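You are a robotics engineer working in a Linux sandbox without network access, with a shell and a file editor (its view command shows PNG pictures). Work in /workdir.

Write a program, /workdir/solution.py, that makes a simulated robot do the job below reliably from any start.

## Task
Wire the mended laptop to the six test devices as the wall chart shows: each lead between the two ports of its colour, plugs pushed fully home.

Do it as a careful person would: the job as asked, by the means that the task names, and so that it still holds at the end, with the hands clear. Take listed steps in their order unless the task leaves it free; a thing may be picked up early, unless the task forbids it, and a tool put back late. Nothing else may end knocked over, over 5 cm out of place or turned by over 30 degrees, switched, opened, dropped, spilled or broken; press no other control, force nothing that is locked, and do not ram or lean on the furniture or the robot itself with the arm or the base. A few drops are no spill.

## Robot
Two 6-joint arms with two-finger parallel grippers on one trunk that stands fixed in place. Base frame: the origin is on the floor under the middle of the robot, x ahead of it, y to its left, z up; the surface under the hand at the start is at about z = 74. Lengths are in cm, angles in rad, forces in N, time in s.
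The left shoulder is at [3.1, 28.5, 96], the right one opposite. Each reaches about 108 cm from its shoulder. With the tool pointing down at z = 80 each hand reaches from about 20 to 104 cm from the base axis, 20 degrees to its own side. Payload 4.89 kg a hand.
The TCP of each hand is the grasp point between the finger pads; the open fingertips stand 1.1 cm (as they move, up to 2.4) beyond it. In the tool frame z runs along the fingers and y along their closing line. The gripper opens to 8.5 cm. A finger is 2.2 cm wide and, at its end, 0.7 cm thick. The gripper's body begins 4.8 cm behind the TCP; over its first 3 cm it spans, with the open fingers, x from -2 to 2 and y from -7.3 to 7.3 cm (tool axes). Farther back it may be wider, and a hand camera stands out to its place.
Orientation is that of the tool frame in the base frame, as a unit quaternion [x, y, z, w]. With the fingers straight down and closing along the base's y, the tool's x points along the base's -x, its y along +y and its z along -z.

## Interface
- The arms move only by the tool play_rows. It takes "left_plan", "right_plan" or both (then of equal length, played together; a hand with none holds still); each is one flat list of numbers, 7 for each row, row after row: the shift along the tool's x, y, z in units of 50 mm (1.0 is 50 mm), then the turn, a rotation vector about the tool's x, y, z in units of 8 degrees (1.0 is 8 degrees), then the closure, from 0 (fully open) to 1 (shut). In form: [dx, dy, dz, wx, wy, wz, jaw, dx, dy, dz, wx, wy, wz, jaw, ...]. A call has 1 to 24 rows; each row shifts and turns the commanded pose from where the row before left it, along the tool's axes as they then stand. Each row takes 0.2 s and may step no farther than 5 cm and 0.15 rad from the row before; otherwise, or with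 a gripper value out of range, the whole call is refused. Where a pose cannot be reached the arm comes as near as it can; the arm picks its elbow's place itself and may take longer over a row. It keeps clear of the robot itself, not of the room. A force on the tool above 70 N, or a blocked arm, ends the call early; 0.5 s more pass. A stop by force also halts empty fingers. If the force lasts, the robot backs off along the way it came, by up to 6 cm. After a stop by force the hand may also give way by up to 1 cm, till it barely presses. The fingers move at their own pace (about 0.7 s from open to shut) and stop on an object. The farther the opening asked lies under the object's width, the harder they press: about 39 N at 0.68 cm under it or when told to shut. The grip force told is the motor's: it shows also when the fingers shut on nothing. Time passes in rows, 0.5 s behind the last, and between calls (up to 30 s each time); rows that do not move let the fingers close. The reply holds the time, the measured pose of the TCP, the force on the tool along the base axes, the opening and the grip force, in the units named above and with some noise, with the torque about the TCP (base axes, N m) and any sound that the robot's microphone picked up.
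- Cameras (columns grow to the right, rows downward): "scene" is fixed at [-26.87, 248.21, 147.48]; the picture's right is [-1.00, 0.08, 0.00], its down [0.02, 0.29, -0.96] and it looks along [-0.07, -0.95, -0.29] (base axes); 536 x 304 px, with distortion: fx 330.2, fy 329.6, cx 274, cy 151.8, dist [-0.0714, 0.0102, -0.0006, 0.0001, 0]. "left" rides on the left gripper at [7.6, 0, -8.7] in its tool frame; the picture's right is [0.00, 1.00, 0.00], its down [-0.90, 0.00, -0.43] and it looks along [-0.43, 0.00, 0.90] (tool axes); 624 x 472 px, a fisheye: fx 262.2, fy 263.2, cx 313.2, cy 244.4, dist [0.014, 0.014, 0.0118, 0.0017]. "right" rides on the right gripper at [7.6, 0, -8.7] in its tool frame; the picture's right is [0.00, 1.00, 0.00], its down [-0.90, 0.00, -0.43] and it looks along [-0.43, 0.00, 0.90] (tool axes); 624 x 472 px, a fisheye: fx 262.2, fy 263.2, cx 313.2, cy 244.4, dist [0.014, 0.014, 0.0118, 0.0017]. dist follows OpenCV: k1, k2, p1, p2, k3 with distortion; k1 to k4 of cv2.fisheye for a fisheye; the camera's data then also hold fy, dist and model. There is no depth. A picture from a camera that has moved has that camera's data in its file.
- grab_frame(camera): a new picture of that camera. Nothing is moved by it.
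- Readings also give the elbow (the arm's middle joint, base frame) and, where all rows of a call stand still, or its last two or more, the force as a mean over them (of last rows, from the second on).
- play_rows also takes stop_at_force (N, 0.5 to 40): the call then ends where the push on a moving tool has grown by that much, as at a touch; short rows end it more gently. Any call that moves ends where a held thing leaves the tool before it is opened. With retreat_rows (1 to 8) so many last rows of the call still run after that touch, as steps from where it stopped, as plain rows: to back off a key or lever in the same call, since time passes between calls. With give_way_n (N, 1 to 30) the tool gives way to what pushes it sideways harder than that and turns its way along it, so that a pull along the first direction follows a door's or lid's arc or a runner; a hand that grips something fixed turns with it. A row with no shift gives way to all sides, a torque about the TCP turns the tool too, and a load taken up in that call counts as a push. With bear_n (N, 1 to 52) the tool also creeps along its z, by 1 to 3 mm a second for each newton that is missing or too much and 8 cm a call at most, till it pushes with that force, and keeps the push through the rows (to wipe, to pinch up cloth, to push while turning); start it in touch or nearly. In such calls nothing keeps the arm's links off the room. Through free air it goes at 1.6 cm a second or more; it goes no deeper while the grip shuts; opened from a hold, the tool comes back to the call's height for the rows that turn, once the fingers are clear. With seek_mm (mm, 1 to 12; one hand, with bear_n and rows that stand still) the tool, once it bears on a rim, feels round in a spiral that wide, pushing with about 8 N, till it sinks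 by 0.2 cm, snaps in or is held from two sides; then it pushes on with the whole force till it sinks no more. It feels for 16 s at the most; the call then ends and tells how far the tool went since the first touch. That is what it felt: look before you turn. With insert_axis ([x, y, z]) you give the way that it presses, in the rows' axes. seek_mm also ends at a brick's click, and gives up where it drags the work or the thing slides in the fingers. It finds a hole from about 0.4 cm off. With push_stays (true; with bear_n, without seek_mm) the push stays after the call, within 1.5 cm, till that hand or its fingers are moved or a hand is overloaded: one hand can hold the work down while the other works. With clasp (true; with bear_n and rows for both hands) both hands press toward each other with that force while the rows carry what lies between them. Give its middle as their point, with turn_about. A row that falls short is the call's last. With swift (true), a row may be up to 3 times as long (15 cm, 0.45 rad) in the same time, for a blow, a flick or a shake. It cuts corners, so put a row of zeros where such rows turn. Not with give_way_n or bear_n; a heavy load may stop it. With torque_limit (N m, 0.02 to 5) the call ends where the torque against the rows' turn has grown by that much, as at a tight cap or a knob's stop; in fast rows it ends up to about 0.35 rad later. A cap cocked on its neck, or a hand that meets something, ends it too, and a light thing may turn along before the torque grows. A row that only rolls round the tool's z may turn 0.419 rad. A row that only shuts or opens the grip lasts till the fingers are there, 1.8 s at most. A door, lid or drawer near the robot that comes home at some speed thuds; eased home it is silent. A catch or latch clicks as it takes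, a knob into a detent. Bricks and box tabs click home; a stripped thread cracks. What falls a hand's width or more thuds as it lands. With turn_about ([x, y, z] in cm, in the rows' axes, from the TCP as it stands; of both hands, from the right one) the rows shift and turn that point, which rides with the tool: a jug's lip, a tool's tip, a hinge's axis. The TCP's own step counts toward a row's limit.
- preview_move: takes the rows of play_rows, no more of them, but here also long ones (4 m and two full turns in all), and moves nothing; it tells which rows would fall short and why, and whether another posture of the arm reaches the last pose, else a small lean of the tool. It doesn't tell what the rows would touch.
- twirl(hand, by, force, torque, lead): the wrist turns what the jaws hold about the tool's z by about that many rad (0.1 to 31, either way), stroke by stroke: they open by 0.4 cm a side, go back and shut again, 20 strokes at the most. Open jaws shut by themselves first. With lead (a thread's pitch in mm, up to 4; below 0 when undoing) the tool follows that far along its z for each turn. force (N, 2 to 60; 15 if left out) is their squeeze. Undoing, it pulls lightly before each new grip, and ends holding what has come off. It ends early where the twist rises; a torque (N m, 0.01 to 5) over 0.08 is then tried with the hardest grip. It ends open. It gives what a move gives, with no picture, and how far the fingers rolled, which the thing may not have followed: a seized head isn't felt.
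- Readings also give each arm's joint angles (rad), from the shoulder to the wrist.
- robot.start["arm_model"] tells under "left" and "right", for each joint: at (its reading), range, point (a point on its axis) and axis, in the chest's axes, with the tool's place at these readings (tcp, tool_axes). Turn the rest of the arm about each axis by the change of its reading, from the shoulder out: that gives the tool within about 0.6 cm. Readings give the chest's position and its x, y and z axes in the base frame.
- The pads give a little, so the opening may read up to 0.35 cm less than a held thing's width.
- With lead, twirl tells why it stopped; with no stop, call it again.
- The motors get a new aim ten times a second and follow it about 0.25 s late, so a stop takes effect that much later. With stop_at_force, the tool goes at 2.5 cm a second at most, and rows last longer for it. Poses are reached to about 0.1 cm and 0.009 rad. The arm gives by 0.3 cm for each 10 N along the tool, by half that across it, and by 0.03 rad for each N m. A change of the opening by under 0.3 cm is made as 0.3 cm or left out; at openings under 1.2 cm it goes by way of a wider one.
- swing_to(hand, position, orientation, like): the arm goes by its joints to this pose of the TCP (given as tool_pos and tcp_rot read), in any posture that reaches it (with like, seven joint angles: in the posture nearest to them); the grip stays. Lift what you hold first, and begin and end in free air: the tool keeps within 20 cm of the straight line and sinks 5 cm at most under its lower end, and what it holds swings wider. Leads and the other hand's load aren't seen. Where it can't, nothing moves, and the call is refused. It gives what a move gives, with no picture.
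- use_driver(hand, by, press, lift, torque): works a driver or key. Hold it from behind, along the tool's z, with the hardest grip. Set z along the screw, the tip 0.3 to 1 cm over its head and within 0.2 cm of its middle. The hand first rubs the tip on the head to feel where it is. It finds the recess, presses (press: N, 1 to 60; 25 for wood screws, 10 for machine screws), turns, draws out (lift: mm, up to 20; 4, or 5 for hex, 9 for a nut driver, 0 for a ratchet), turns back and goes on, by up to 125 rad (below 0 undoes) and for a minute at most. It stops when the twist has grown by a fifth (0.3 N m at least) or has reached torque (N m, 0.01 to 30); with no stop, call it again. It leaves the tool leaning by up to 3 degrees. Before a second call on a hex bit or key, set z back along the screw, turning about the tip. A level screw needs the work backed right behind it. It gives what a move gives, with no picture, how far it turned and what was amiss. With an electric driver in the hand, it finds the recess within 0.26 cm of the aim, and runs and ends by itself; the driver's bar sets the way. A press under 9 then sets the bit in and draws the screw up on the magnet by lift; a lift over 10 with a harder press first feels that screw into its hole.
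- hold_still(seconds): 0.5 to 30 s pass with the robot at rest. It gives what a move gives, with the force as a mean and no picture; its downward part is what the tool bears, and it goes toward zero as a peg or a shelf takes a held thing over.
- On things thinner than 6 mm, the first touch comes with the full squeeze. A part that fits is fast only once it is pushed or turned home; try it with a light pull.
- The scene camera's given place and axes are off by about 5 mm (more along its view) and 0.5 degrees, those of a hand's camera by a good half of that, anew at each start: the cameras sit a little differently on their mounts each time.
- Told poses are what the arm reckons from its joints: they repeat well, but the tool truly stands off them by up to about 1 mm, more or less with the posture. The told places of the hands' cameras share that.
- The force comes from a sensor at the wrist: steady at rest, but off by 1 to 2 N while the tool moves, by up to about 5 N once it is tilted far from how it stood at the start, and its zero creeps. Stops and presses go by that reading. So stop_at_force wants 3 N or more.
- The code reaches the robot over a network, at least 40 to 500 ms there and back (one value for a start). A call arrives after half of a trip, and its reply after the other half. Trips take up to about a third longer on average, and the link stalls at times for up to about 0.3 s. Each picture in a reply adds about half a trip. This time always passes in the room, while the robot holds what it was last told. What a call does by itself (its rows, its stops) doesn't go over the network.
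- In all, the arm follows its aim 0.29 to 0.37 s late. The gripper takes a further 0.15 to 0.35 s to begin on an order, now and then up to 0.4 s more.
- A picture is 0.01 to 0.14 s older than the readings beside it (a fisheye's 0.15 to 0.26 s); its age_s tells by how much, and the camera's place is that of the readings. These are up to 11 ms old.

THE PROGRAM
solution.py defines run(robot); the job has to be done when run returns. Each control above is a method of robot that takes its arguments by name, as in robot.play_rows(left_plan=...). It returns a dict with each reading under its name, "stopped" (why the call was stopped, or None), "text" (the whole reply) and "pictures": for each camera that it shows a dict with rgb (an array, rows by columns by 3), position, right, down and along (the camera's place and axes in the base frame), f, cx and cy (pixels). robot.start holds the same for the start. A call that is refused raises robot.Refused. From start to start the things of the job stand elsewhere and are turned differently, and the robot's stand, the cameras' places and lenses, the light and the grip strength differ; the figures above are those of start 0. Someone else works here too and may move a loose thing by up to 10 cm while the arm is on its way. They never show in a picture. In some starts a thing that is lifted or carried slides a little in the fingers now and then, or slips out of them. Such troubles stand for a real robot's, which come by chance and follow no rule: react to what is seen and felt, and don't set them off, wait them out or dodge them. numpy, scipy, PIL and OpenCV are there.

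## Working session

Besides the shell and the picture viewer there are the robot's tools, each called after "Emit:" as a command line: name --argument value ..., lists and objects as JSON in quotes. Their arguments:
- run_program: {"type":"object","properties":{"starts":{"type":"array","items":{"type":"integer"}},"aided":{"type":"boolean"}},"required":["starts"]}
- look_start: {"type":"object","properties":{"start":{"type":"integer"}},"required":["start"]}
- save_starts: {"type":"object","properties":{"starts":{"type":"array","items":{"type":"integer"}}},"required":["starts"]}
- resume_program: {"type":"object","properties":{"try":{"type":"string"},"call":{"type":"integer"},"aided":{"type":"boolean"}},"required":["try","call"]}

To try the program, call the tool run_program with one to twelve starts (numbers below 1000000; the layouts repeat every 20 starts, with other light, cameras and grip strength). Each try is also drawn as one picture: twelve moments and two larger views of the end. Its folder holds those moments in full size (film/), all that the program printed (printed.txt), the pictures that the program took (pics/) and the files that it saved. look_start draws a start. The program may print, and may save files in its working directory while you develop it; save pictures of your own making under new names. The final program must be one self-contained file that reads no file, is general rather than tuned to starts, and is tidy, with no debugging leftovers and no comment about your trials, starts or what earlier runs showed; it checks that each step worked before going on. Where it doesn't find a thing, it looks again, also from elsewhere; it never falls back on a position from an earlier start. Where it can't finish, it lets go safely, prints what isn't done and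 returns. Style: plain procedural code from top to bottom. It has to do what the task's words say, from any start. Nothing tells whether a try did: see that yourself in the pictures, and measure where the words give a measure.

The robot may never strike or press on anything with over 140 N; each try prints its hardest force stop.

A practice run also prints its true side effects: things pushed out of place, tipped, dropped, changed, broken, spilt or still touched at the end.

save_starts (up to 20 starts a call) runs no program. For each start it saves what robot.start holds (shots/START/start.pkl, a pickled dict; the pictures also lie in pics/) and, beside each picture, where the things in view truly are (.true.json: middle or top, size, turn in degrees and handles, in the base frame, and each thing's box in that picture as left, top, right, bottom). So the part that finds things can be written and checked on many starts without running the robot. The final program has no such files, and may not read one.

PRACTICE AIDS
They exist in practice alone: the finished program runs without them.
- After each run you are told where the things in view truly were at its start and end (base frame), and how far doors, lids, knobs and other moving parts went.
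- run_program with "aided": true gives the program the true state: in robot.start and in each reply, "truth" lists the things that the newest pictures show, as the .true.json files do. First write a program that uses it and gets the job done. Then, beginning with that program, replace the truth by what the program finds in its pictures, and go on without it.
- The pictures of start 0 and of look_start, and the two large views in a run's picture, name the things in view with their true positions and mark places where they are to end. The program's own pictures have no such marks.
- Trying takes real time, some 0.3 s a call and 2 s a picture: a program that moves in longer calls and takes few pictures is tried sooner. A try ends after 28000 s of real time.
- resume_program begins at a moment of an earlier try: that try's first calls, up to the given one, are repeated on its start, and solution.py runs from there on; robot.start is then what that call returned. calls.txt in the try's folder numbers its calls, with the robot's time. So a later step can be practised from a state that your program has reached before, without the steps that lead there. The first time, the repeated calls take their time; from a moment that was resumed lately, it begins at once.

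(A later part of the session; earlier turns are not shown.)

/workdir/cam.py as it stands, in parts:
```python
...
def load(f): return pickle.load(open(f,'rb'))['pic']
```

View /workdir/v/a.png

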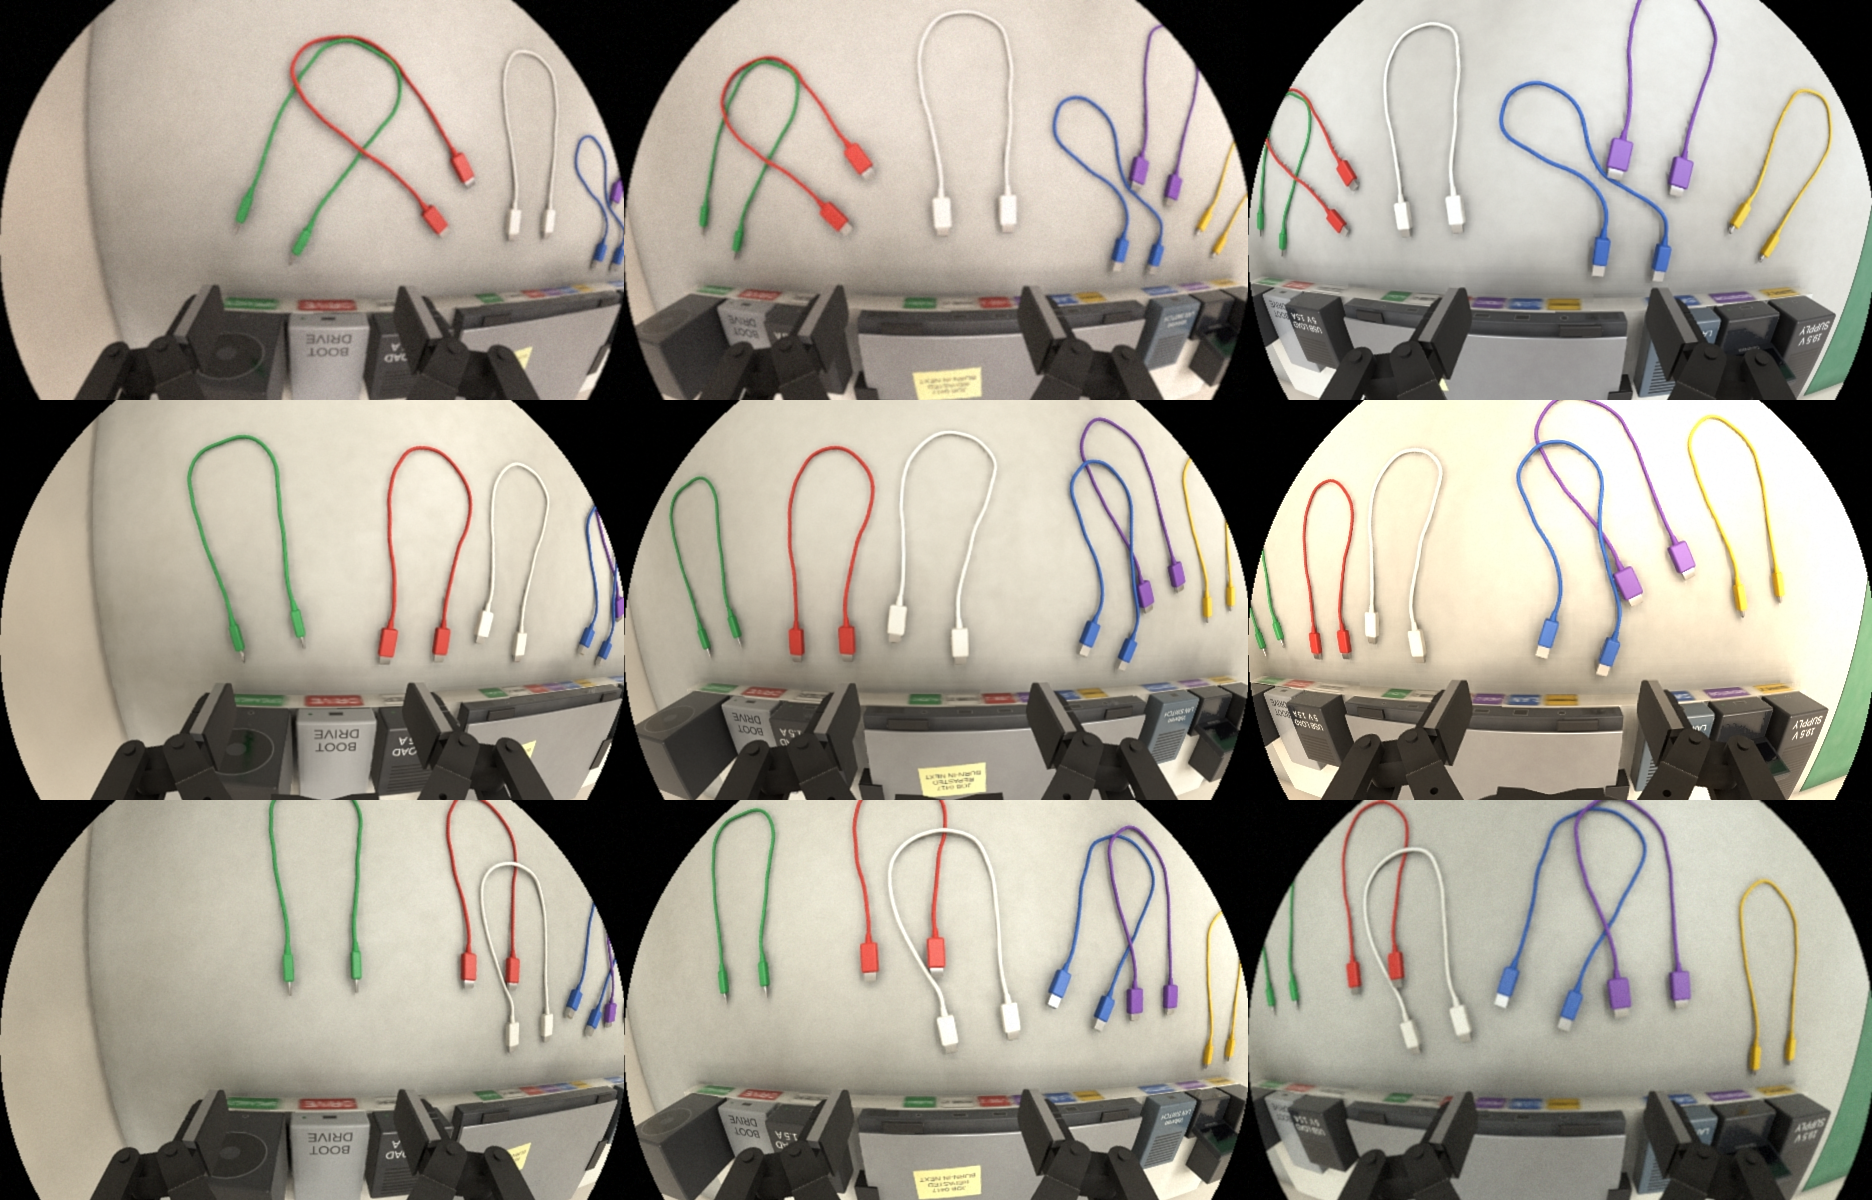

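```bash
cd /workdir && ls && cat src/a_const.py
```

```text
cam.py
colstat.py
dev_survey.py
ex1.py
ex2.py
ex3.py
fitmount.py
lib.py
mont.py
pics
runs
shots
solution.py
src
start0
v
"""Wire the laptop to its six test devices.

Each hand calibrates its camera on its own fingers, measures the ports on its
side of the rack, and then takes the plugs one at a time: look from above, free
the plug if another lead is in the way, grip, carry, push home, check.
Lengths are in cm, angles in degrees unless a name says otherwise.
"""
import math

import cv2
import numpy as np
from scipy.ndimage import gaussian_filter, map_coordinates
from scipy.optimize import least_squares, linear_sum_assignment
from scipy.spatial.transform import Rotation

# ---------------------------------------------------------------- the things

BENCH_Z = 74.0
UP = np.array([0.0, 0.0, 1.0])

# Hue (degrees) and chroma of each lead, relative to the bench. White has neither.
TINTS = {"yellow": (82, 0.45), "red": (31, 0.70), "purple": (-62, 0.42),
         "blue": (-108, 0.62), "green": (158, 0.55)}

# Length, width and height of each plug's body and of its metal tip.
BODY = {"yellow": (3.0, 1.1, 1.1), "blue": (2.9, 1.5, 1.3), "purple": (3.0, 2.1, 1.1),
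        "red": (3.0, 1.7, 1.0), "white": (3.0, 1.7, 1.0), "green": (2.7, 1.0, 1.0)}
TIP = {"yellow": (0.9, 0.55, 0.55), "blue": (1.2, 1.2, 0.85), "purple": (0.9, 1.4, 0.45),
       "red": (0.9, 1.2, 0.45), "white": (0.9, 1.2, 0.45), "green": (1.4, 0.35, 0.35)}
ROUND_TIPS = ("yellow", "green")
COLOURS = tuple(BODY)
BOOT = 0.9              # strain relief behind the body
EDGE_RADIUS = 0.15      # rounding of the body's edges

# The rack's frame: origin on the bench under the middle of the port face,
# x into the rack, y along it, z up. A coloured label sits under every port.
LAPTOP_SLOTS = (-10.0, -6.0, -2.0, 2.0, 6.0, 10.0)
DEVICE_SLOTS = (-38.6, -30.3, -22.0, 22.0, 30.3, 38.6)
PORT_HEIGHT = 4.35
LABEL_HEIGHT = 1.55
RACK_HALF_LENGTH = 44.0
RACK_TOP = 7.0
DEVICE_TOPS = {"green": 13.8, "purple": 12.0, "yellow": 8.6}

# ----------------------------------------------------------------- the hands

SIDES = {"right": -1, "left": 1}
FINGERS_DOWN = np.diag([-1.0, 1.0, -1.0])
FULL_GAP = 8.53
FINGER_REACH = 2.42     # nearly shut fingertips, beyond the TCP
FINGER_HALF = 1.1
FINGER_THICK = 0.7
LEAN = 12.0             # keeps the gripper's body off the tall devices

CAMERA_AT = np.array([7.63, 0.0, -8.66])
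CAMERA_AXES = np.array([[0, 1, 0], [-0.9028, 0, -0.43], [-0.43, 0, 0.9028]])

# Straight pieces of the open gripper's outline (tool frame, one finger's side).
OUTLINE = np.array([
    [[-1.095, -4.265, 0.586], [-1.099, -4.265, -2.344]],
    [[0.622, -4.265, 1.056], [-0.498, -4.265, 1.054]],
    [[0.980, -4.829, 0.857], [1.010, -4.322, 0.815]],
    [[0.717, -5.582, -2.137], [0.697, -5.585, -0.071]],
    [[1.677, -3.121, -4.744], [1.743, -2.119, -5.920]],
    [[1.797, -2.809, -6.911], [1.779, -3.861, -5.680]],
    [[1.245, -7.051, -6.297], [1.228, -7.326, -4.280]],
    [[-1.177, -6.171, -4.274], [-1.144, -5.831, -6.726]],
    [[1.103, -1.372, -4.940], [1.099, -0.719, -4.947]]])

# Boxes (x, y and z ranges, tool frame) that hold the nearly shut hand.
HAND_BOXES = (((-1.1, 1.1), (-2.9, 2.9), (-1.5, 2.4)),
              ((-2.0, 2.0), (-4.5, 4.5), (-4.0, -1.5)),
              ((-2.0, 2.0), (-6.8, 6.8), (-10.0, -4.0)),
              ((-5.8, 3.8), (-3.8, 3.8), (-12.5, -8.3)),
              ((6.0, 10.0), (-1.8, 1.8), (-12.0, -8.0)))
```

```bash
cd /workdir && cat src/b_camera.py src/c_rig.py
```

```text
# ------------------------------------------------------------------ geometry

def turn(axis, degrees):
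    return Rotation.from_euler(axis, degrees, degrees=True).as_matrix()


def heading_axes(heading):
    """Unit vectors ahead and to the left for a heading on the bench."""
    frame = turn("z", heading)
    return frame[:, 0], frame[:, 1]


def tool_frame(heading, lean):
    """Fingers down, closing across the heading, their tips leaning ahead."""
    return turn("z", heading) @ turn("y", -lean) @ FINGERS_DOWN


def wrap(degrees):
    return (degrees + 180.0) % 360.0 - 180.0


def box_corners(xs, ys, zs):
    return np.array([[x, y, z] for x in xs for y in ys for z in zs], float)


# ------------------------------------------------------------------- cameras

def make_view(picture, mount, on_tool=False):
    """A picture with its camera's corrected pose, in the base or the tool frame."""
    told = np.array([picture["right"], picture["down"], picture["along"]], float)
    axes, at = (CAMERA_AXES, CAMERA_AT) if on_tool else (told, np.array(picture["position"]))
    return {"rgb": picture["rgb"], "dist": np.array(picture["dist"], float),
            "focal": np.array([picture["f"], picture["fy"]]),
            "centre": np.array([picture["cx"], picture["cy"]]) - 0.5,
            "at": at + axes.T @ CAMERA_AXES @ mount[:3],
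            "axes": Rotation.from_rotvec(mount[3:6]).as_matrix() @ axes}


def project(view, points):
    """Pixels of points, by the fisheye model."""
    local = (np.asarray(points, float) - view["at"]) @ view["axes"].T
    radius = np.hypot(local[..., 0], local[..., 1]) + 1e-12
    angle = np.arctan2(radius, local[..., 2])
    bent = angle * np.polyval([*view["dist"][::-1], 1.0], angle * angle)
    return view["centre"] + view["focal"] * local[..., :2] * (bent / radius)[..., None]


def sample(image, pixels):
    return map_coordinates(image, [pixels[..., 1], pixels[..., 0]], order=1, mode="constant")


def resample(view, points):
    """The colours that the camera sees at a grid of points."""
    pixels = project(view, points).astype(np.float32)
    return cv2.remap(view["rgb"].astype(np.float32), pixels[..., 0], pixels[..., 1], cv2.INTER_LINEAR)


def brightness(view):
    return gaussian_filter(view["rgb"].astype(float).mean(axis=2), 0.6)


def peak_offset(before, peak, after):
    """Where a parabola through three even samples tops, in steps from the middle one."""
    return np.clip(0.5 * (before - after) / np.minimum(before - 2 * peak + after, -1e-9), -1, 1)


def find_edges(image, points, normals, reach):
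    """The steepest rise of the image along each normal, and its size."""
    steps = np.arange(-reach - 1, reach + 1.01, 0.25)
    values = sample(image, points[:, None] + normals[:, None] * steps[:, None])
    rise = values[:, 8:] - values[:, :-8]
    best = np.clip(rise.argmax(axis=1), 1, rise.shape[1] - 2)
    before, peak, after = (rise[np.arange(len(best)), best + k] for k in (-1, 0, 1))
    offset = steps[4 + best] + 0.25 * peak_offset(before, peak, after)
    return points + normals * offset[:, None], peak


def fit_mount(picture):
    """The camera's shift and turn on its mount, from the open gripper's outline; or None."""
    lines = np.concatenate([OUTLINE, OUTLINE[:, ::-1] * [1, -1, 1]])
    along = np.repeat(lines[:, 1] - lines[:, 0], 8, axis=0)
    share = np.tile(np.linspace(0, 1, 8), len(lines))[:, None]
    points = np.repeat(lines[:, 0], 8, axis=0) + along * share
    spread = np.array([0.36, 0.34, 0.55, 0.005, 0.005, 0.005, 0.5])
    mount = np.zeros(7)     # the last entry is how far the outline seems swollen, in pixels
    grey = brightness(make_view(picture, mount))
    for reach in (16, 10, 6, 3, 2):
        view = make_view(picture, mount, on_tool=True)
        pixels = project(view, points)
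        tangents = project(view, points + 1e-3 * along) - pixels
        normals = tangents[:, ::-1] * [1, -1] / np.linalg.norm(tangents, axis=1)[:, None]
        edges, rise = find_edges(grey, pixels, normals, reach)

        def misfit(trial):
            moved = project(make_view(picture, trial, on_tool=True), points)
            return np.r_[(((moved - edges) * normals).sum(axis=1) + trial[6])[rise > 25], trial / spread]

        fit = least_squares(misfit, mount, loss="cauchy", f_scale=max(0.3, reach / 5), x_scale=spread)
        mount = fit.x
    return mount if np.sum(np.abs(fit.fun[:-7]) < 0.6) > 0.72 * len(points) else None


def tint_maps(ratio):
    """How fully each pixel shows each lead's colour, given colours relative to grey."""
    red, green, blue = np.moveaxis(ratio, -1, 0)
    level = np.maximum(ratio.mean(axis=-1), 0.3)
    a = (red - green) / math.sqrt(2) / level
    b = (red + green - 2 * blue) / math.sqrt(6) / level
    hue, chroma = np.degrees(np.arctan2(b, a)), np.hypot(a, b)
    maps = {colour: np.clip((28 - np.abs(wrap(hue - own_hue))) / 10, 0, 1)
            * np.clip((chroma - 0.05) / (0.8 * own_chroma), 0, 1)
            for colour, (own_hue, own_chroma) in TINTS.items()}
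    return maps, chroma


def grey_balanced(view):
    """The picture relative to the colour of its light, plain parts."""
    rgb = view["rgb"].astype(np.float32)
    pixels = rgb[::4, ::4].reshape(-1, 3)
    level = pixels.mean(axis=1)
    return rgb / np.median(pixels[level >= np.percentile(level, 60)], axis=0)


# ------------------------------------------------------------------ the rack

def rack_point(rack, local):
    return rack["origin"] + np.asarray(local, float) @ turn("z", rack["heading"]).T


def rack_local(rack, points):
    return (np.asarray(points, float) - rack["origin"]) @ turn("z", rack["heading"])


def label_points(slots):
    """Rack points near the upper and lower edge of each label, where no lettering is."""
    return np.array([[[0, slot + (2.3 if abs(slot) > 15 else 1.1) * across, LABEL_HEIGHT + up]
                      for across in (-1, 0, 1) for up in (-0.8, 0.8)] for slot in slots])


def find_rack(views):
    """Place the rack by its row of labels and read their colours; or None."""
    slots = LAPTOP_SLOTS + DEVICE_SLOTS
    labels = label_points(slots)
    tints = [tint_maps(grey_balanced(view))[0] for view in views]
    tinted = [gaussian_filter(np.max(list(maps.values()), axis=0), 0.7) for maps in tints]
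    gaps = np.array([[0, side * y, LABEL_HEIGHT] for side in (-1, 1) for y in (13, 15, 17, 26.15, 34.45)])
    probes = np.vstack([labels.reshape(-1, 3), gaps])
    weights = np.r_[np.ones(labels.size // 3), np.full(len(gaps), -3.0)]

    best = np.array([80.0, 0.0, 0.0])
    for span, step in (((22, 24, 12), (1.0, 1.0, 3.0)), ((1.5, 1.5, 3), (0.25, 0.25, 0.5))):
        xs, ys, headings = (mid + np.arange(-s, s + 1e-6, d) for mid, s, d in zip(best, span, step))
        origins = box_corners(xs, ys, [BENCH_Z])
        scores = np.zeros((len(headings), len(origins)))
        for i, heading in enumerate(headings):
            points = origins[:, None] + probes @ turn("z", heading).T
            for view, image in zip(views, tinted):
                scores[i] += sample(image, project(view, points)) @ weights
        i, j = np.unravel_index(scores.argmax(), scores.shape)
        best = np.array([*origins[j, :2], headings[i]])
    rack = {"origin": np.array([best[0], best[1], BENCH_Z]), "heading": best[2], "ports": []}

    for group in (LAPTOP_SLOTS, DEVICE_SLOTS):
        points = rack_point(rack, label_points(group))
        match = np.max([[sample(maps[colour], project(view, points)).mean(axis=1) for colour in TINTS]
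                        for view, maps in zip(views, tints)], axis=0)
        match = np.vstack([match, 1 - match.max(axis=0)])
        for row, column in zip(*linear_sum_assignment(-match)):
            if match[row, column] < 0.4:
                return None
            rack["ports"].append({"colour": [*TINTS, "white"][row], "slot": group[column],
                                  "place": None, "filled": False})
    return rack


def spot_port(view, rack, port, centre, reach):
    """The pixel of a port's middle, looked for round a point of the port face; or None."""
    grain = 0.025
    _, width, height = TIP[port["colour"]]
    half = np.array([width, height]) / 2 + 0.03
    size = np.ceil((half + 0.17) / grain).astype(int)
    y, z = np.meshgrid(*(np.arange(-n, n + 1) * grain for n in size))
    if port["colour"] in ROUND_TIPS:
        outside = np.hypot(y, z) - half[0]
    else:
        outside = np.maximum(np.abs(y) - half[0], np.abs(z) - half[1])
    pattern = np.where(outside < 0, 0.0, np.where(outside < 0.09, 1.0, 0.5)).astype(np.float32)
    pattern = cv2.GaussianBlur(pattern, (0, 0), 1.8)

    size = size + int(reach / grain)
    y, z = np.meshgrid(*(np.arange(-n, n + 1) * grain for n in size))
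    left = heading_axes(rack["heading"])[1]
    face = resample(view, centre + y[..., None] * left + z[..., None] * UP).mean(axis=2)
    match = cv2.matchTemplate(face, pattern, cv2.TM_CCOEFF_NORMED)
    row, column = np.unravel_index(match[1:-1, 1:-1].argmax(), match[1:-1, 1:-1].shape)
    near = match[row:row + 3, column:column + 3]
    if near[1, 1] < 0.6 or near.max() > near[1, 1]:
        return None
    shift_y = column + 1 + peak_offset(*near[1]) - match.shape[1] // 2
    shift_z = row + 1 + peak_offset(*near[:, 1]) - match.shape[0] // 2
    return project(view, centre + grain * (shift_y * left + shift_z * UP))


def fit_ports(view, rack, ports):
    """Refit the rack's pose to the ports in one close picture; or None."""
    local = np.array([[0, port["slot"], PORT_HEIGHT] for port in ports])
    middle = local.mean(axis=0)
    spread = np.array([1.0, 1.0, 0.3, 1.0])

    def moved(change):
        heading = rack["heading"] + change[3]
        origin = rack_point(rack, middle) + change[:3] - turn("z", heading) @ middle
        return dict(rack, origin=origin, heading=heading)

    change = np.zeros(4)
    for reach in (0.9, 0.25):
        guess = moved(change)
        spots = [spot_port(view, guess, port, centre, reach)
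                 for port, centre in zip(ports, rack_point(guess, local))]
        seen = [i for i, spot in enumerate(spots) if spot is not None]
        if len(seen) < 3:
            return None

        def misfit(trial):
            pixels = project(view, rack_point(moved(trial), local[seen]))
            return np.r_[(pixels - [spots[i] for i in seen]).ravel(), 0.2 * trial / spread]

        fit = least_squares(misfit, change, loss="soft_l1", f_scale=0.4)
        change = fit.x
    errors = np.linalg.norm(fit.fun[:-4].reshape(-1, 2), axis=1)
    return moved(change) if np.sum(errors < 0.8) >= max(3, len(seen) - 1) else None


def hand_clears(rack, position, frame, margin=0.6):
    """Whether the hand in this pose keeps off the rack and what stands on it."""
    points = np.vstack([box_corners(*(np.linspace(low, high, 5) for low, high in box)) for box in HAND_BOXES])
    x, y, z = rack_local(rack, position + points @ frame.T).T
    top = np.where(np.abs(y) < RACK_HALF_LENGTH + margin, RACK_TOP, -np.inf)
    for port in rack["ports"]:
        if port["slot"] in DEVICE_SLOTS:
            top[np.abs(y - port["slot"]) < 4.2 + margin] = DEVICE_TOPS.get(port["colour"], RACK_TOP)
    return not np.any((x > -margin) & (z < top + margin))
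```

```bash
cd /workdir && cat src/e_motion.py dev_survey.py; cat mont.py; nproc; free -g
```

```text
# -------------------------------------------------------------------- motion

def pose(arm):
    reading, name = arm["state"]["reading"], arm["name"]
    return (np.array(reading[name + "_tool_pos"], float),
            Rotation.from_quat(reading[name + "_tcp_rot"]).as_matrix())


def finger_gap(arm):
    return arm["state"]["reading"][arm["name"] + "_finger_gap"]


def set_gap(arm, gap):
    """The opening for the rows that follow."""
    arm["jaw"] = float(np.clip(1 - gap / FULL_GAP, 0, 1))


def plan_rows(arm, waypoints, step=4.5):
    """Rows that lead straight through the poses."""
    rows = []
    position, frame = pose(arm)
    for goal, goal_frame in waypoints:
        shift = np.asarray(goal, float) - position
        twist = Rotation.from_matrix(frame.T @ goal_frame).as_rotvec()
        count = max(1, math.ceil(np.linalg.norm(shift) / step), math.ceil(np.linalg.norm(twist) / 0.14))
        for _ in range(count):
            rows.append([*(frame.T @ shift / count / 5.0), *(np.degrees(twist) / count / 8.0), arm["jaw"]])
            frame = frame @ Rotation.from_rotvec(twist / count).as_matrix()
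        position = np.asarray(goal, float)
    return rows


def still_rows(arm, count):
    return [[0, 0, 0, 0, 0, 0, arm["jaw"]]] * count


def play(plans, **limits):
    """Play (arm, rows) pairs together. True if all rows ran."""
    count = max(len(rows) for _, rows in plans)
    state = plans[0][0]["state"]
    for first in range(0, count, 24):
        flat = {arm["name"] + "_plan":
                [float(value) for row in (rows + still_rows(arm, count - len(rows)))[first:first + 24]
                 for value in row]
                for arm, rows in plans}
        state["reading"] = state["robot"].play_rows(**flat, **limits)
        if state["reading"]["stopped"]:
            return False
    return True


def move(arm, *waypoints, step=4.5, rest=0, **limits):
    """Go through the poses, then stand for some rows. True if nothing stopped it."""
    return play([(arm, plan_rows(arm, waypoints, step) + still_rows(arm, rest))], **limits)


def move_both(arms, poses, rest=1):
    return play([(arm, plan_rows(arm, [goal]) + still_rows(arm, rest)) for arm, goal in zip(arms, poses)])


def snapshot(arm):
    return arm["state"]["robot"].grab_frame(camera=arm["name"])["pictures"][arm["name"]]


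def look(arm):
    return make_view(snapshot(arm), arm["mount"])


import pickle
def run(robot):
    state={'robot':robot,'reading':robot.start}
    arms=[{'name':n,'side':s,'state':state,'jaw':0.0} for n,s in SIDES.items()]
    log={}
    move_both(arms,[([52,24*a['side'],98],tool_frame(0,45)) for a in arms])
    pics=[snapshot(a) for a in arms]; log['first']=pics
    for a,p in zip(arms,pics):
        a['mount']=fit_mount(p); m2=fit_mount(robot.start['pictures'][a['name']]); print(a['name'],a['mount'],m2)
        if a['mount'] is None: a['mount']=np.zeros(7)
    rack=find_rack([make_view(p,a['mount']) for a,p in zip(arms,pics)])
    print(rack and (rack['origin'],rack['heading'],[(p['colour'],p['slot']) for p in rack['ports']]))
    if rack:
        for k,slots in enumerate([(-30.3,30.3),(-4,45),(-45,4)]):
            F=tool_frame(rack['heading'],32)
            move_both(arms,[(rack_point(rack,[-4.5,s,8.5]) if abs(s)<40 else [50,s,98],F) for s in slots],rest=2)
            for a,s in zip(arms,slots):
                if abs(s)<40:
                    p=snapshot(a); log[a['name'],s]=p
                    r=fit_ports(make_view(p,a['mount']),rack,[q for q in rack['ports'] if abs(q['slot']-s)<15 and (abs(s)>20)==(abs(q['slot'])>20)])
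                    print(a['name'],s,r and (rack_point(r,[0,s,PORT_HEIGHT])-rack_point(rack,[0,s,0]),r['heading']))
        for k,slots in enumerate([(-40,16),(-14,40)]):
            F=tool_frame(0,-10)
            move_both(arms,[(rack_point(rack,[-13,s*(0.8 if abs(s)>20 else 0.6),26])-F@CAMERA_AT,F) for s in slots],rest=1)
            for a in arms:
                r=robot.grab_frame(camera=a['name']); log['top',a['name'],k]=r['pictures'][a['name']]; log['truth',a['name'],k]=r.get('truth')
    pickle.dump(log,open('log.pkl','wb'))
import sys,cv2,numpy as np
out=sys.argv[1]; cols=int(sys.argv[2]); sc=float(sys.argv[3]); fs=sys.argv[4:]
crop=None
if fs[0].startswith('crop='): crop=[int(v) for v in fs[0][5:].split(',')]; fs=fs[1:]
ims=[]
for f in fs:
    im=cv2.imread(f)
    if crop: im=im[crop[1]:crop[3],crop[0]:crop[2]]
    im=cv2.resize(im,None,fx=sc,fy=sc,interpolation=cv2.INTER_CUBIC if sc>1 else cv2.INTER_AREA)
    cv2.putText(im,f.split('/')[-1][:-4],(4,14),0,0.5,(0,255,255),1)
    ims.append(im)
H=max(i.shape[0] for i in ims);W=max(i.shape[1] for i in ims)
ims=[cv2.copyMakeBorder(i,0,H-i.shape[0],0,W-i.shape[1],0) for i in ims]
while len(ims)%cols: ims.append(np.zeros_like(ims[0]))
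cv2.imwrite(out,np.vstack([np.hstack(ims[i:i+cols]) for i in range(0,len(ims),cols)]))
2
               total        used        free      shared  buff/cache   available
Mem:               3           0           3           0           0           3
Swap:              0           0           0
```

```bash
cd /workdir && sed -i 's/DEVICE_SLOTS = .*/DEVICE_SLOTS = (-38.5, -30.2, -22.0, 22.0, 30.2, 38.5)/' src/a_const.py && sed -i 's/26.15, 34.45/26.1, 34.35/' src/c_rig.py && ls runs runs/007_start1 runs/007_start1/pics && cat shots/0/pics/000_left.true.json | head -80; ls shots/0/pics
```

```text
runs:
002_start0
003_start0
004_start0
007_start1
007_start12
007_start14
007_start16
007_start2
007_start5

runs/007_start1:
calls.txt
film
film.png
log.pkl
pics
printed.txt
solution.py

runs/007_start1/pics:
000_left.json
000_left.png
000_right.json
000_right.png
000_scene.json
000_scene.png
002_right.json
002_right.png
003_left.json
003_left.png
006_right.json
006_right.png
007_left.json
007_left.png
009_right.json
009_right.png
012_left.json
012_left.png
014_right.json
014_right.png
015_left.json
015_left.png
018_right.json
018_right.png
019_left.json
019_left.png
{"time_s": 0.0, "things": [{"name": "yellow lead", "centre": [49.7, 21.4, 74.3], "corners": [[42.1, 21.5, 74.2], [44.3, 15.7, 74.2], [60.5, 22.7, 74.5], [57.8, 28.7, 74.5]], "top_z": 74.6, "box": [302, 48, 401, 187]}, {"name": "yellow plug", "centre": [62.5, 23.6, 74.5], "size": [1.1, 1.1, 4.8], "yaw": -65.0, "tilt": 90, "foot_top_z": [74.0, 75.1], "box": [356, 185, 371, 216]}, {"name": "yellow plug", "centre": [59.8, 29.6, 74.5], "size": [1.1, 1.1, 4.8], "yaw": -65.0, "tilt": 90, "foot_top_z": [74.0, 75.1], "box": [397, 168, 411, 199]}, {"name": "blue lead", "centre": [52.5, 0.0, 74.4], "corners": [[45.4, 3.6, 74.2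], [45.0, -2.8, 74.5], [63.0, -3.1, 74.7], [62.9, 2.9, 74.6]], "top_z": 74.8, "box": [156, 70, 236, 208]}, {"name": "blue plug", "centre": [65.3, -3.2, 74.7], "size": [1.5, 1.3, 5.0], "yaw": -94.0, "tilt": 90, "foot_top_z": [74.0, 75.3], "box": [184, 204, 196, 235]}, {"name": "blue plug", "centre": [65.2, 3.0, 74.6], "size": [1.5, 1.3, 5.0], "yaw": -87.0, "tilt": 90, "foot_top_z": [74.0, 75.3], "box": [219, 202, 233, 234]}, {"name": "purple lead", "centre": [49.3, 11.3, 74.4], "corners": [[41.9, 8.7, 74.2], [59.0, 8.2, 74.5], [60.4, 14.0, 74.6], [41.5, 14.0, 74.4]], "top_z": 74.6, "box": [235, 42, 312, 186]}, {"name": "purple plug", "centre": [61.2, 8.3, 74.5], "size": [2.1, 1.1, 4.8], "yaw": -87.0, "tilt": 90, "foot_top_z": [74.0, 75.1], "box": [249, 175, 267, 209]}, {"name": "purple plug", "centre": [62.5, 14.3, 74.5], "size": [2.1, 1.1, 4.8], "yaw": -83.0, "tilt": 90, "foot_top_z": [74.0, 75.1], "box": [290, 184, 307, 216]}, {"name": "red lead", "centre": [47.0, -25.2, 74.3], "corners": [[38.9, -26.4, 74.2], [56.6, -30.5, 74.5], [57.9, -24.0, 74.5], [40.2, -21.2, 74.2]], "top_z": 74.5, "box": [41, 59, 114, 192]}, {"name": "red plug", "centre": [60.0, -24.5, 74.5], "size": [1.7, 1.0, 4.8], "yaw": -101.0, "tilt": 90, "foot_top_z": [74.0, 75.0], "box": [83, 182, 96, 210]}, {"name": "red plug", "centre": [58.7, -30.9, 74.5], "size": [1.7, 1.0, 4.8], "yaw": -101.0, "tilt": 90, "foot_top_z": [74.0, 75.0], "box": [60, 179, 73, 205]}, {"name": "white lead", "centre": [55.3, -6.3, 74.3], "corners": [[47.4, -4.4, 74.2], [62.2, -14.7, 74.5], [65.8, -9.2, 74.5], [51.3, 0.6, 74.2]], "top_z": 74.5, "box": [129, 97, 210, 224]}, {"name": "white plug", "centre": [67.7, -10.3, 74.5], "size": [1.7, 1.0, 4.8], "yaw": -120.0, "tilt": 90, "foot_top_z": [74.0, 75.0], "box": [151, 222, 164,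 247]}, {"name": "white plug", "centre": [64.1, -15.8, 74.5], "size": [1.7, 1.0, 4.8], "yaw": -121.0, "tilt": 90, "foot_top_z": [74.0, 75.0], "box": [122, 203, 135, 228]}, {"name": "green lead", "centre": [49.2, -43.4, 74.3], "corners": [[41.4, -46.0, 74.2], [59.2, -47.8, 74.5], [60.0, -41.3, 74.5], [42.2, -39.3, 74.2]], "top_z": 74.5, "box": [-4, 93, 58, 208]}]}000_left.json
000_left.png
000_left.true.json
000_right.json
000_right.png
000_right.true.json
000_scene.json
000_scene.png
000_scene.true.json
```

View /workdir/start0/pics/000_scene.png

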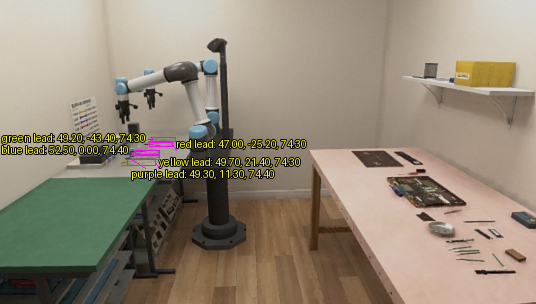

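```bash
cd /workdir && python mont.py v/m.png 2 1.0 runs/007_start1/pics/014_right.png runs/007_start1/pics/015_left.png runs/007_start14/pics/018_right.png runs/007_start14/pics/015_left.png
```

```text
(no output)
```

View /workdir/v/m.png

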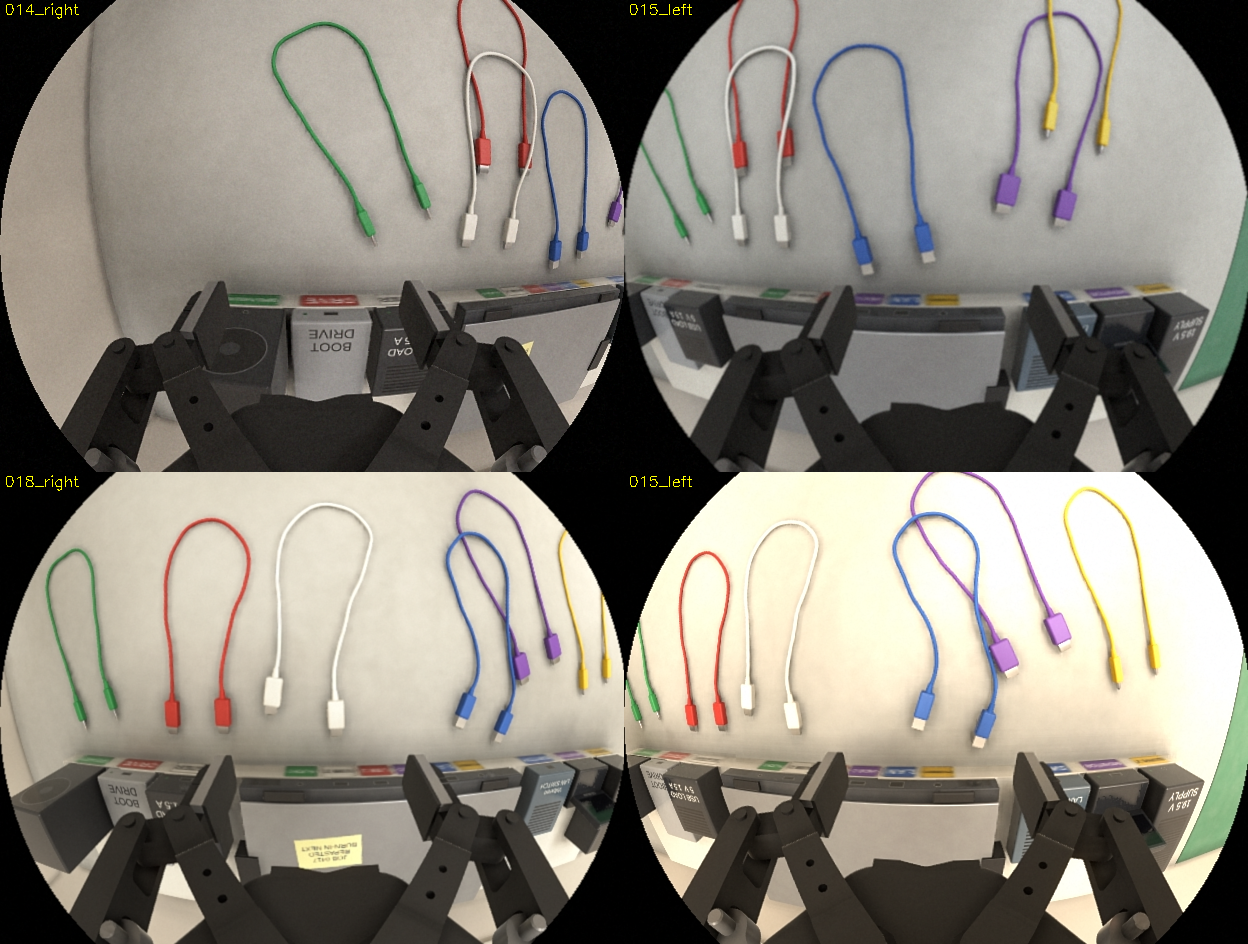

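```bash
cd /workdir && cat > build.sh <<'EOF'
#!/bin/bash
# usage: build.sh [dev wrapper]  -> solution.py
cd /workdir
python - "$@" <<'PY'
import sys,glob
parts=[open(f).read().strip('\n') for f in sorted(glob.glob('src/*.py'))]
core='\n\n\n'.join(parts)+'\n'
open('core.py','w').write(core)
open('solution.py','w').write(core+''.join('\n\n'+open(f).read() for f in sys.argv[1:]))
PY
EOF
chmod +x build.sh; mkdir -p dev; mv dev_survey.py dev/; ./build.sh dev/dev_survey.py
cat > /tmp/sat.py <<'EOF'
import pickle,numpy as np,sys
sys.path.insert(0,'/workdir')
from core import *
out=[]
for s in range(60):
    st=pickle.load(open(f'/workdir/shots/{s}/start.pkl','rb'))
    for h in ('left','right'):
        im=st['pictures'][h]['rgb']
        b=np.median(im[120:220,200:420].reshape(-1,3),axis=0)
        g=np.median(im[430:460,280:340].reshape(-1,3),axis=0)
        out.append((b.mean(),s,h,b,g))
out.sort(key=lambda r:-r[0])
for r in out[:14]+out[-4:]: print(r)
import glob,cv2
for f in sorted(glob.glob('/workdir/runs/007_start14/pics/*left.png')):
    im=cv2.imread(f); print(f[-12:],np.median(im[430:460,280:340].reshape(-1,3),axis=0), im.mean())
EOF
python /tmp/sat.py
```

```text
(np.float64(254.66666666666666), 37, 'left', array([255., 255., 254.]), array([50., 43., 40.]))
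(np.float64(245.0), 50, 'left', array([242., 246., 247.]), array([39., 38., 37.]))
(np.float64(238.33333333333334), 30, 'left', array([247., 240., 228.]), array([41., 38., 34.]))
(np.float64(237.66666666666666), 29, 'right', array([237., 238., 238.]), array([54., 52., 52.]))
(np.float64(235.66666666666666), 52, 'right', array([246., 239., 222.]), array([52., 48., 43.]))
(np.float64(234.66666666666666), 12, 'left', array([238., 236., 230.]), array([40., 38., 35.]))
(np.float64(234.0), 9, 'left', array([254., 234., 214.]), array([40., 34., 29.]))
(np.float64(234.0), 25, 'left', array([241., 235., 226.]), array([44., 40., 38.]))
(np.float64(233.0), 47, 'left', array([246., 234., 219.]), array([51., 46., 41.]))
(np.float64(231.33333333333334), 31, 'left', array([250., 230., 214.]), array([50., 42., 37.]))
(np.float64(231.0), 26, 'left', array([239., 232., 222.]), array([35., 32., 29.]))
(np.float64(228.66666666666666), 45, 'left', array([237., 229., 220.]), array([47., 43., 39.]))
(np.float64(224.33333333333334), 54, 'left', array([238., 226., 209.]), array([38., 34., 29.]))
(np.float64(224.0), 20, 'left', array([229., 225., 218.]), array([44., 42., 40.]))
(np.float64(160.66666666666666), 17, 'right', array([165., 160., 157.]), array([33., 31., 30.]))
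(np.float64(153.0), 20, 'right', array([161., 154., 144.]), array([36., 33., 30.]))
(np.float64(143.0), 43, 'left', array([148., 145., 136.]), array([18., 17., 15.]))
(np.float64(137.33333333333334), 53, 'left', array([141., 137., 134.]), array([20., 19., 18.]))
000_left.png [23. 30. 35.] 147.70334908735333
003_left.png [29. 35. 40.] 155.04470316347965
007_left.png [32. 39. 44.] 138.4927556406635
012_left.png [33. 39. 43.] 138.14547230370854
015_left.png [34. 41. 46.] 158.64704204693612
019_left.png [34. 41. 46.] 149.83408481819498
```

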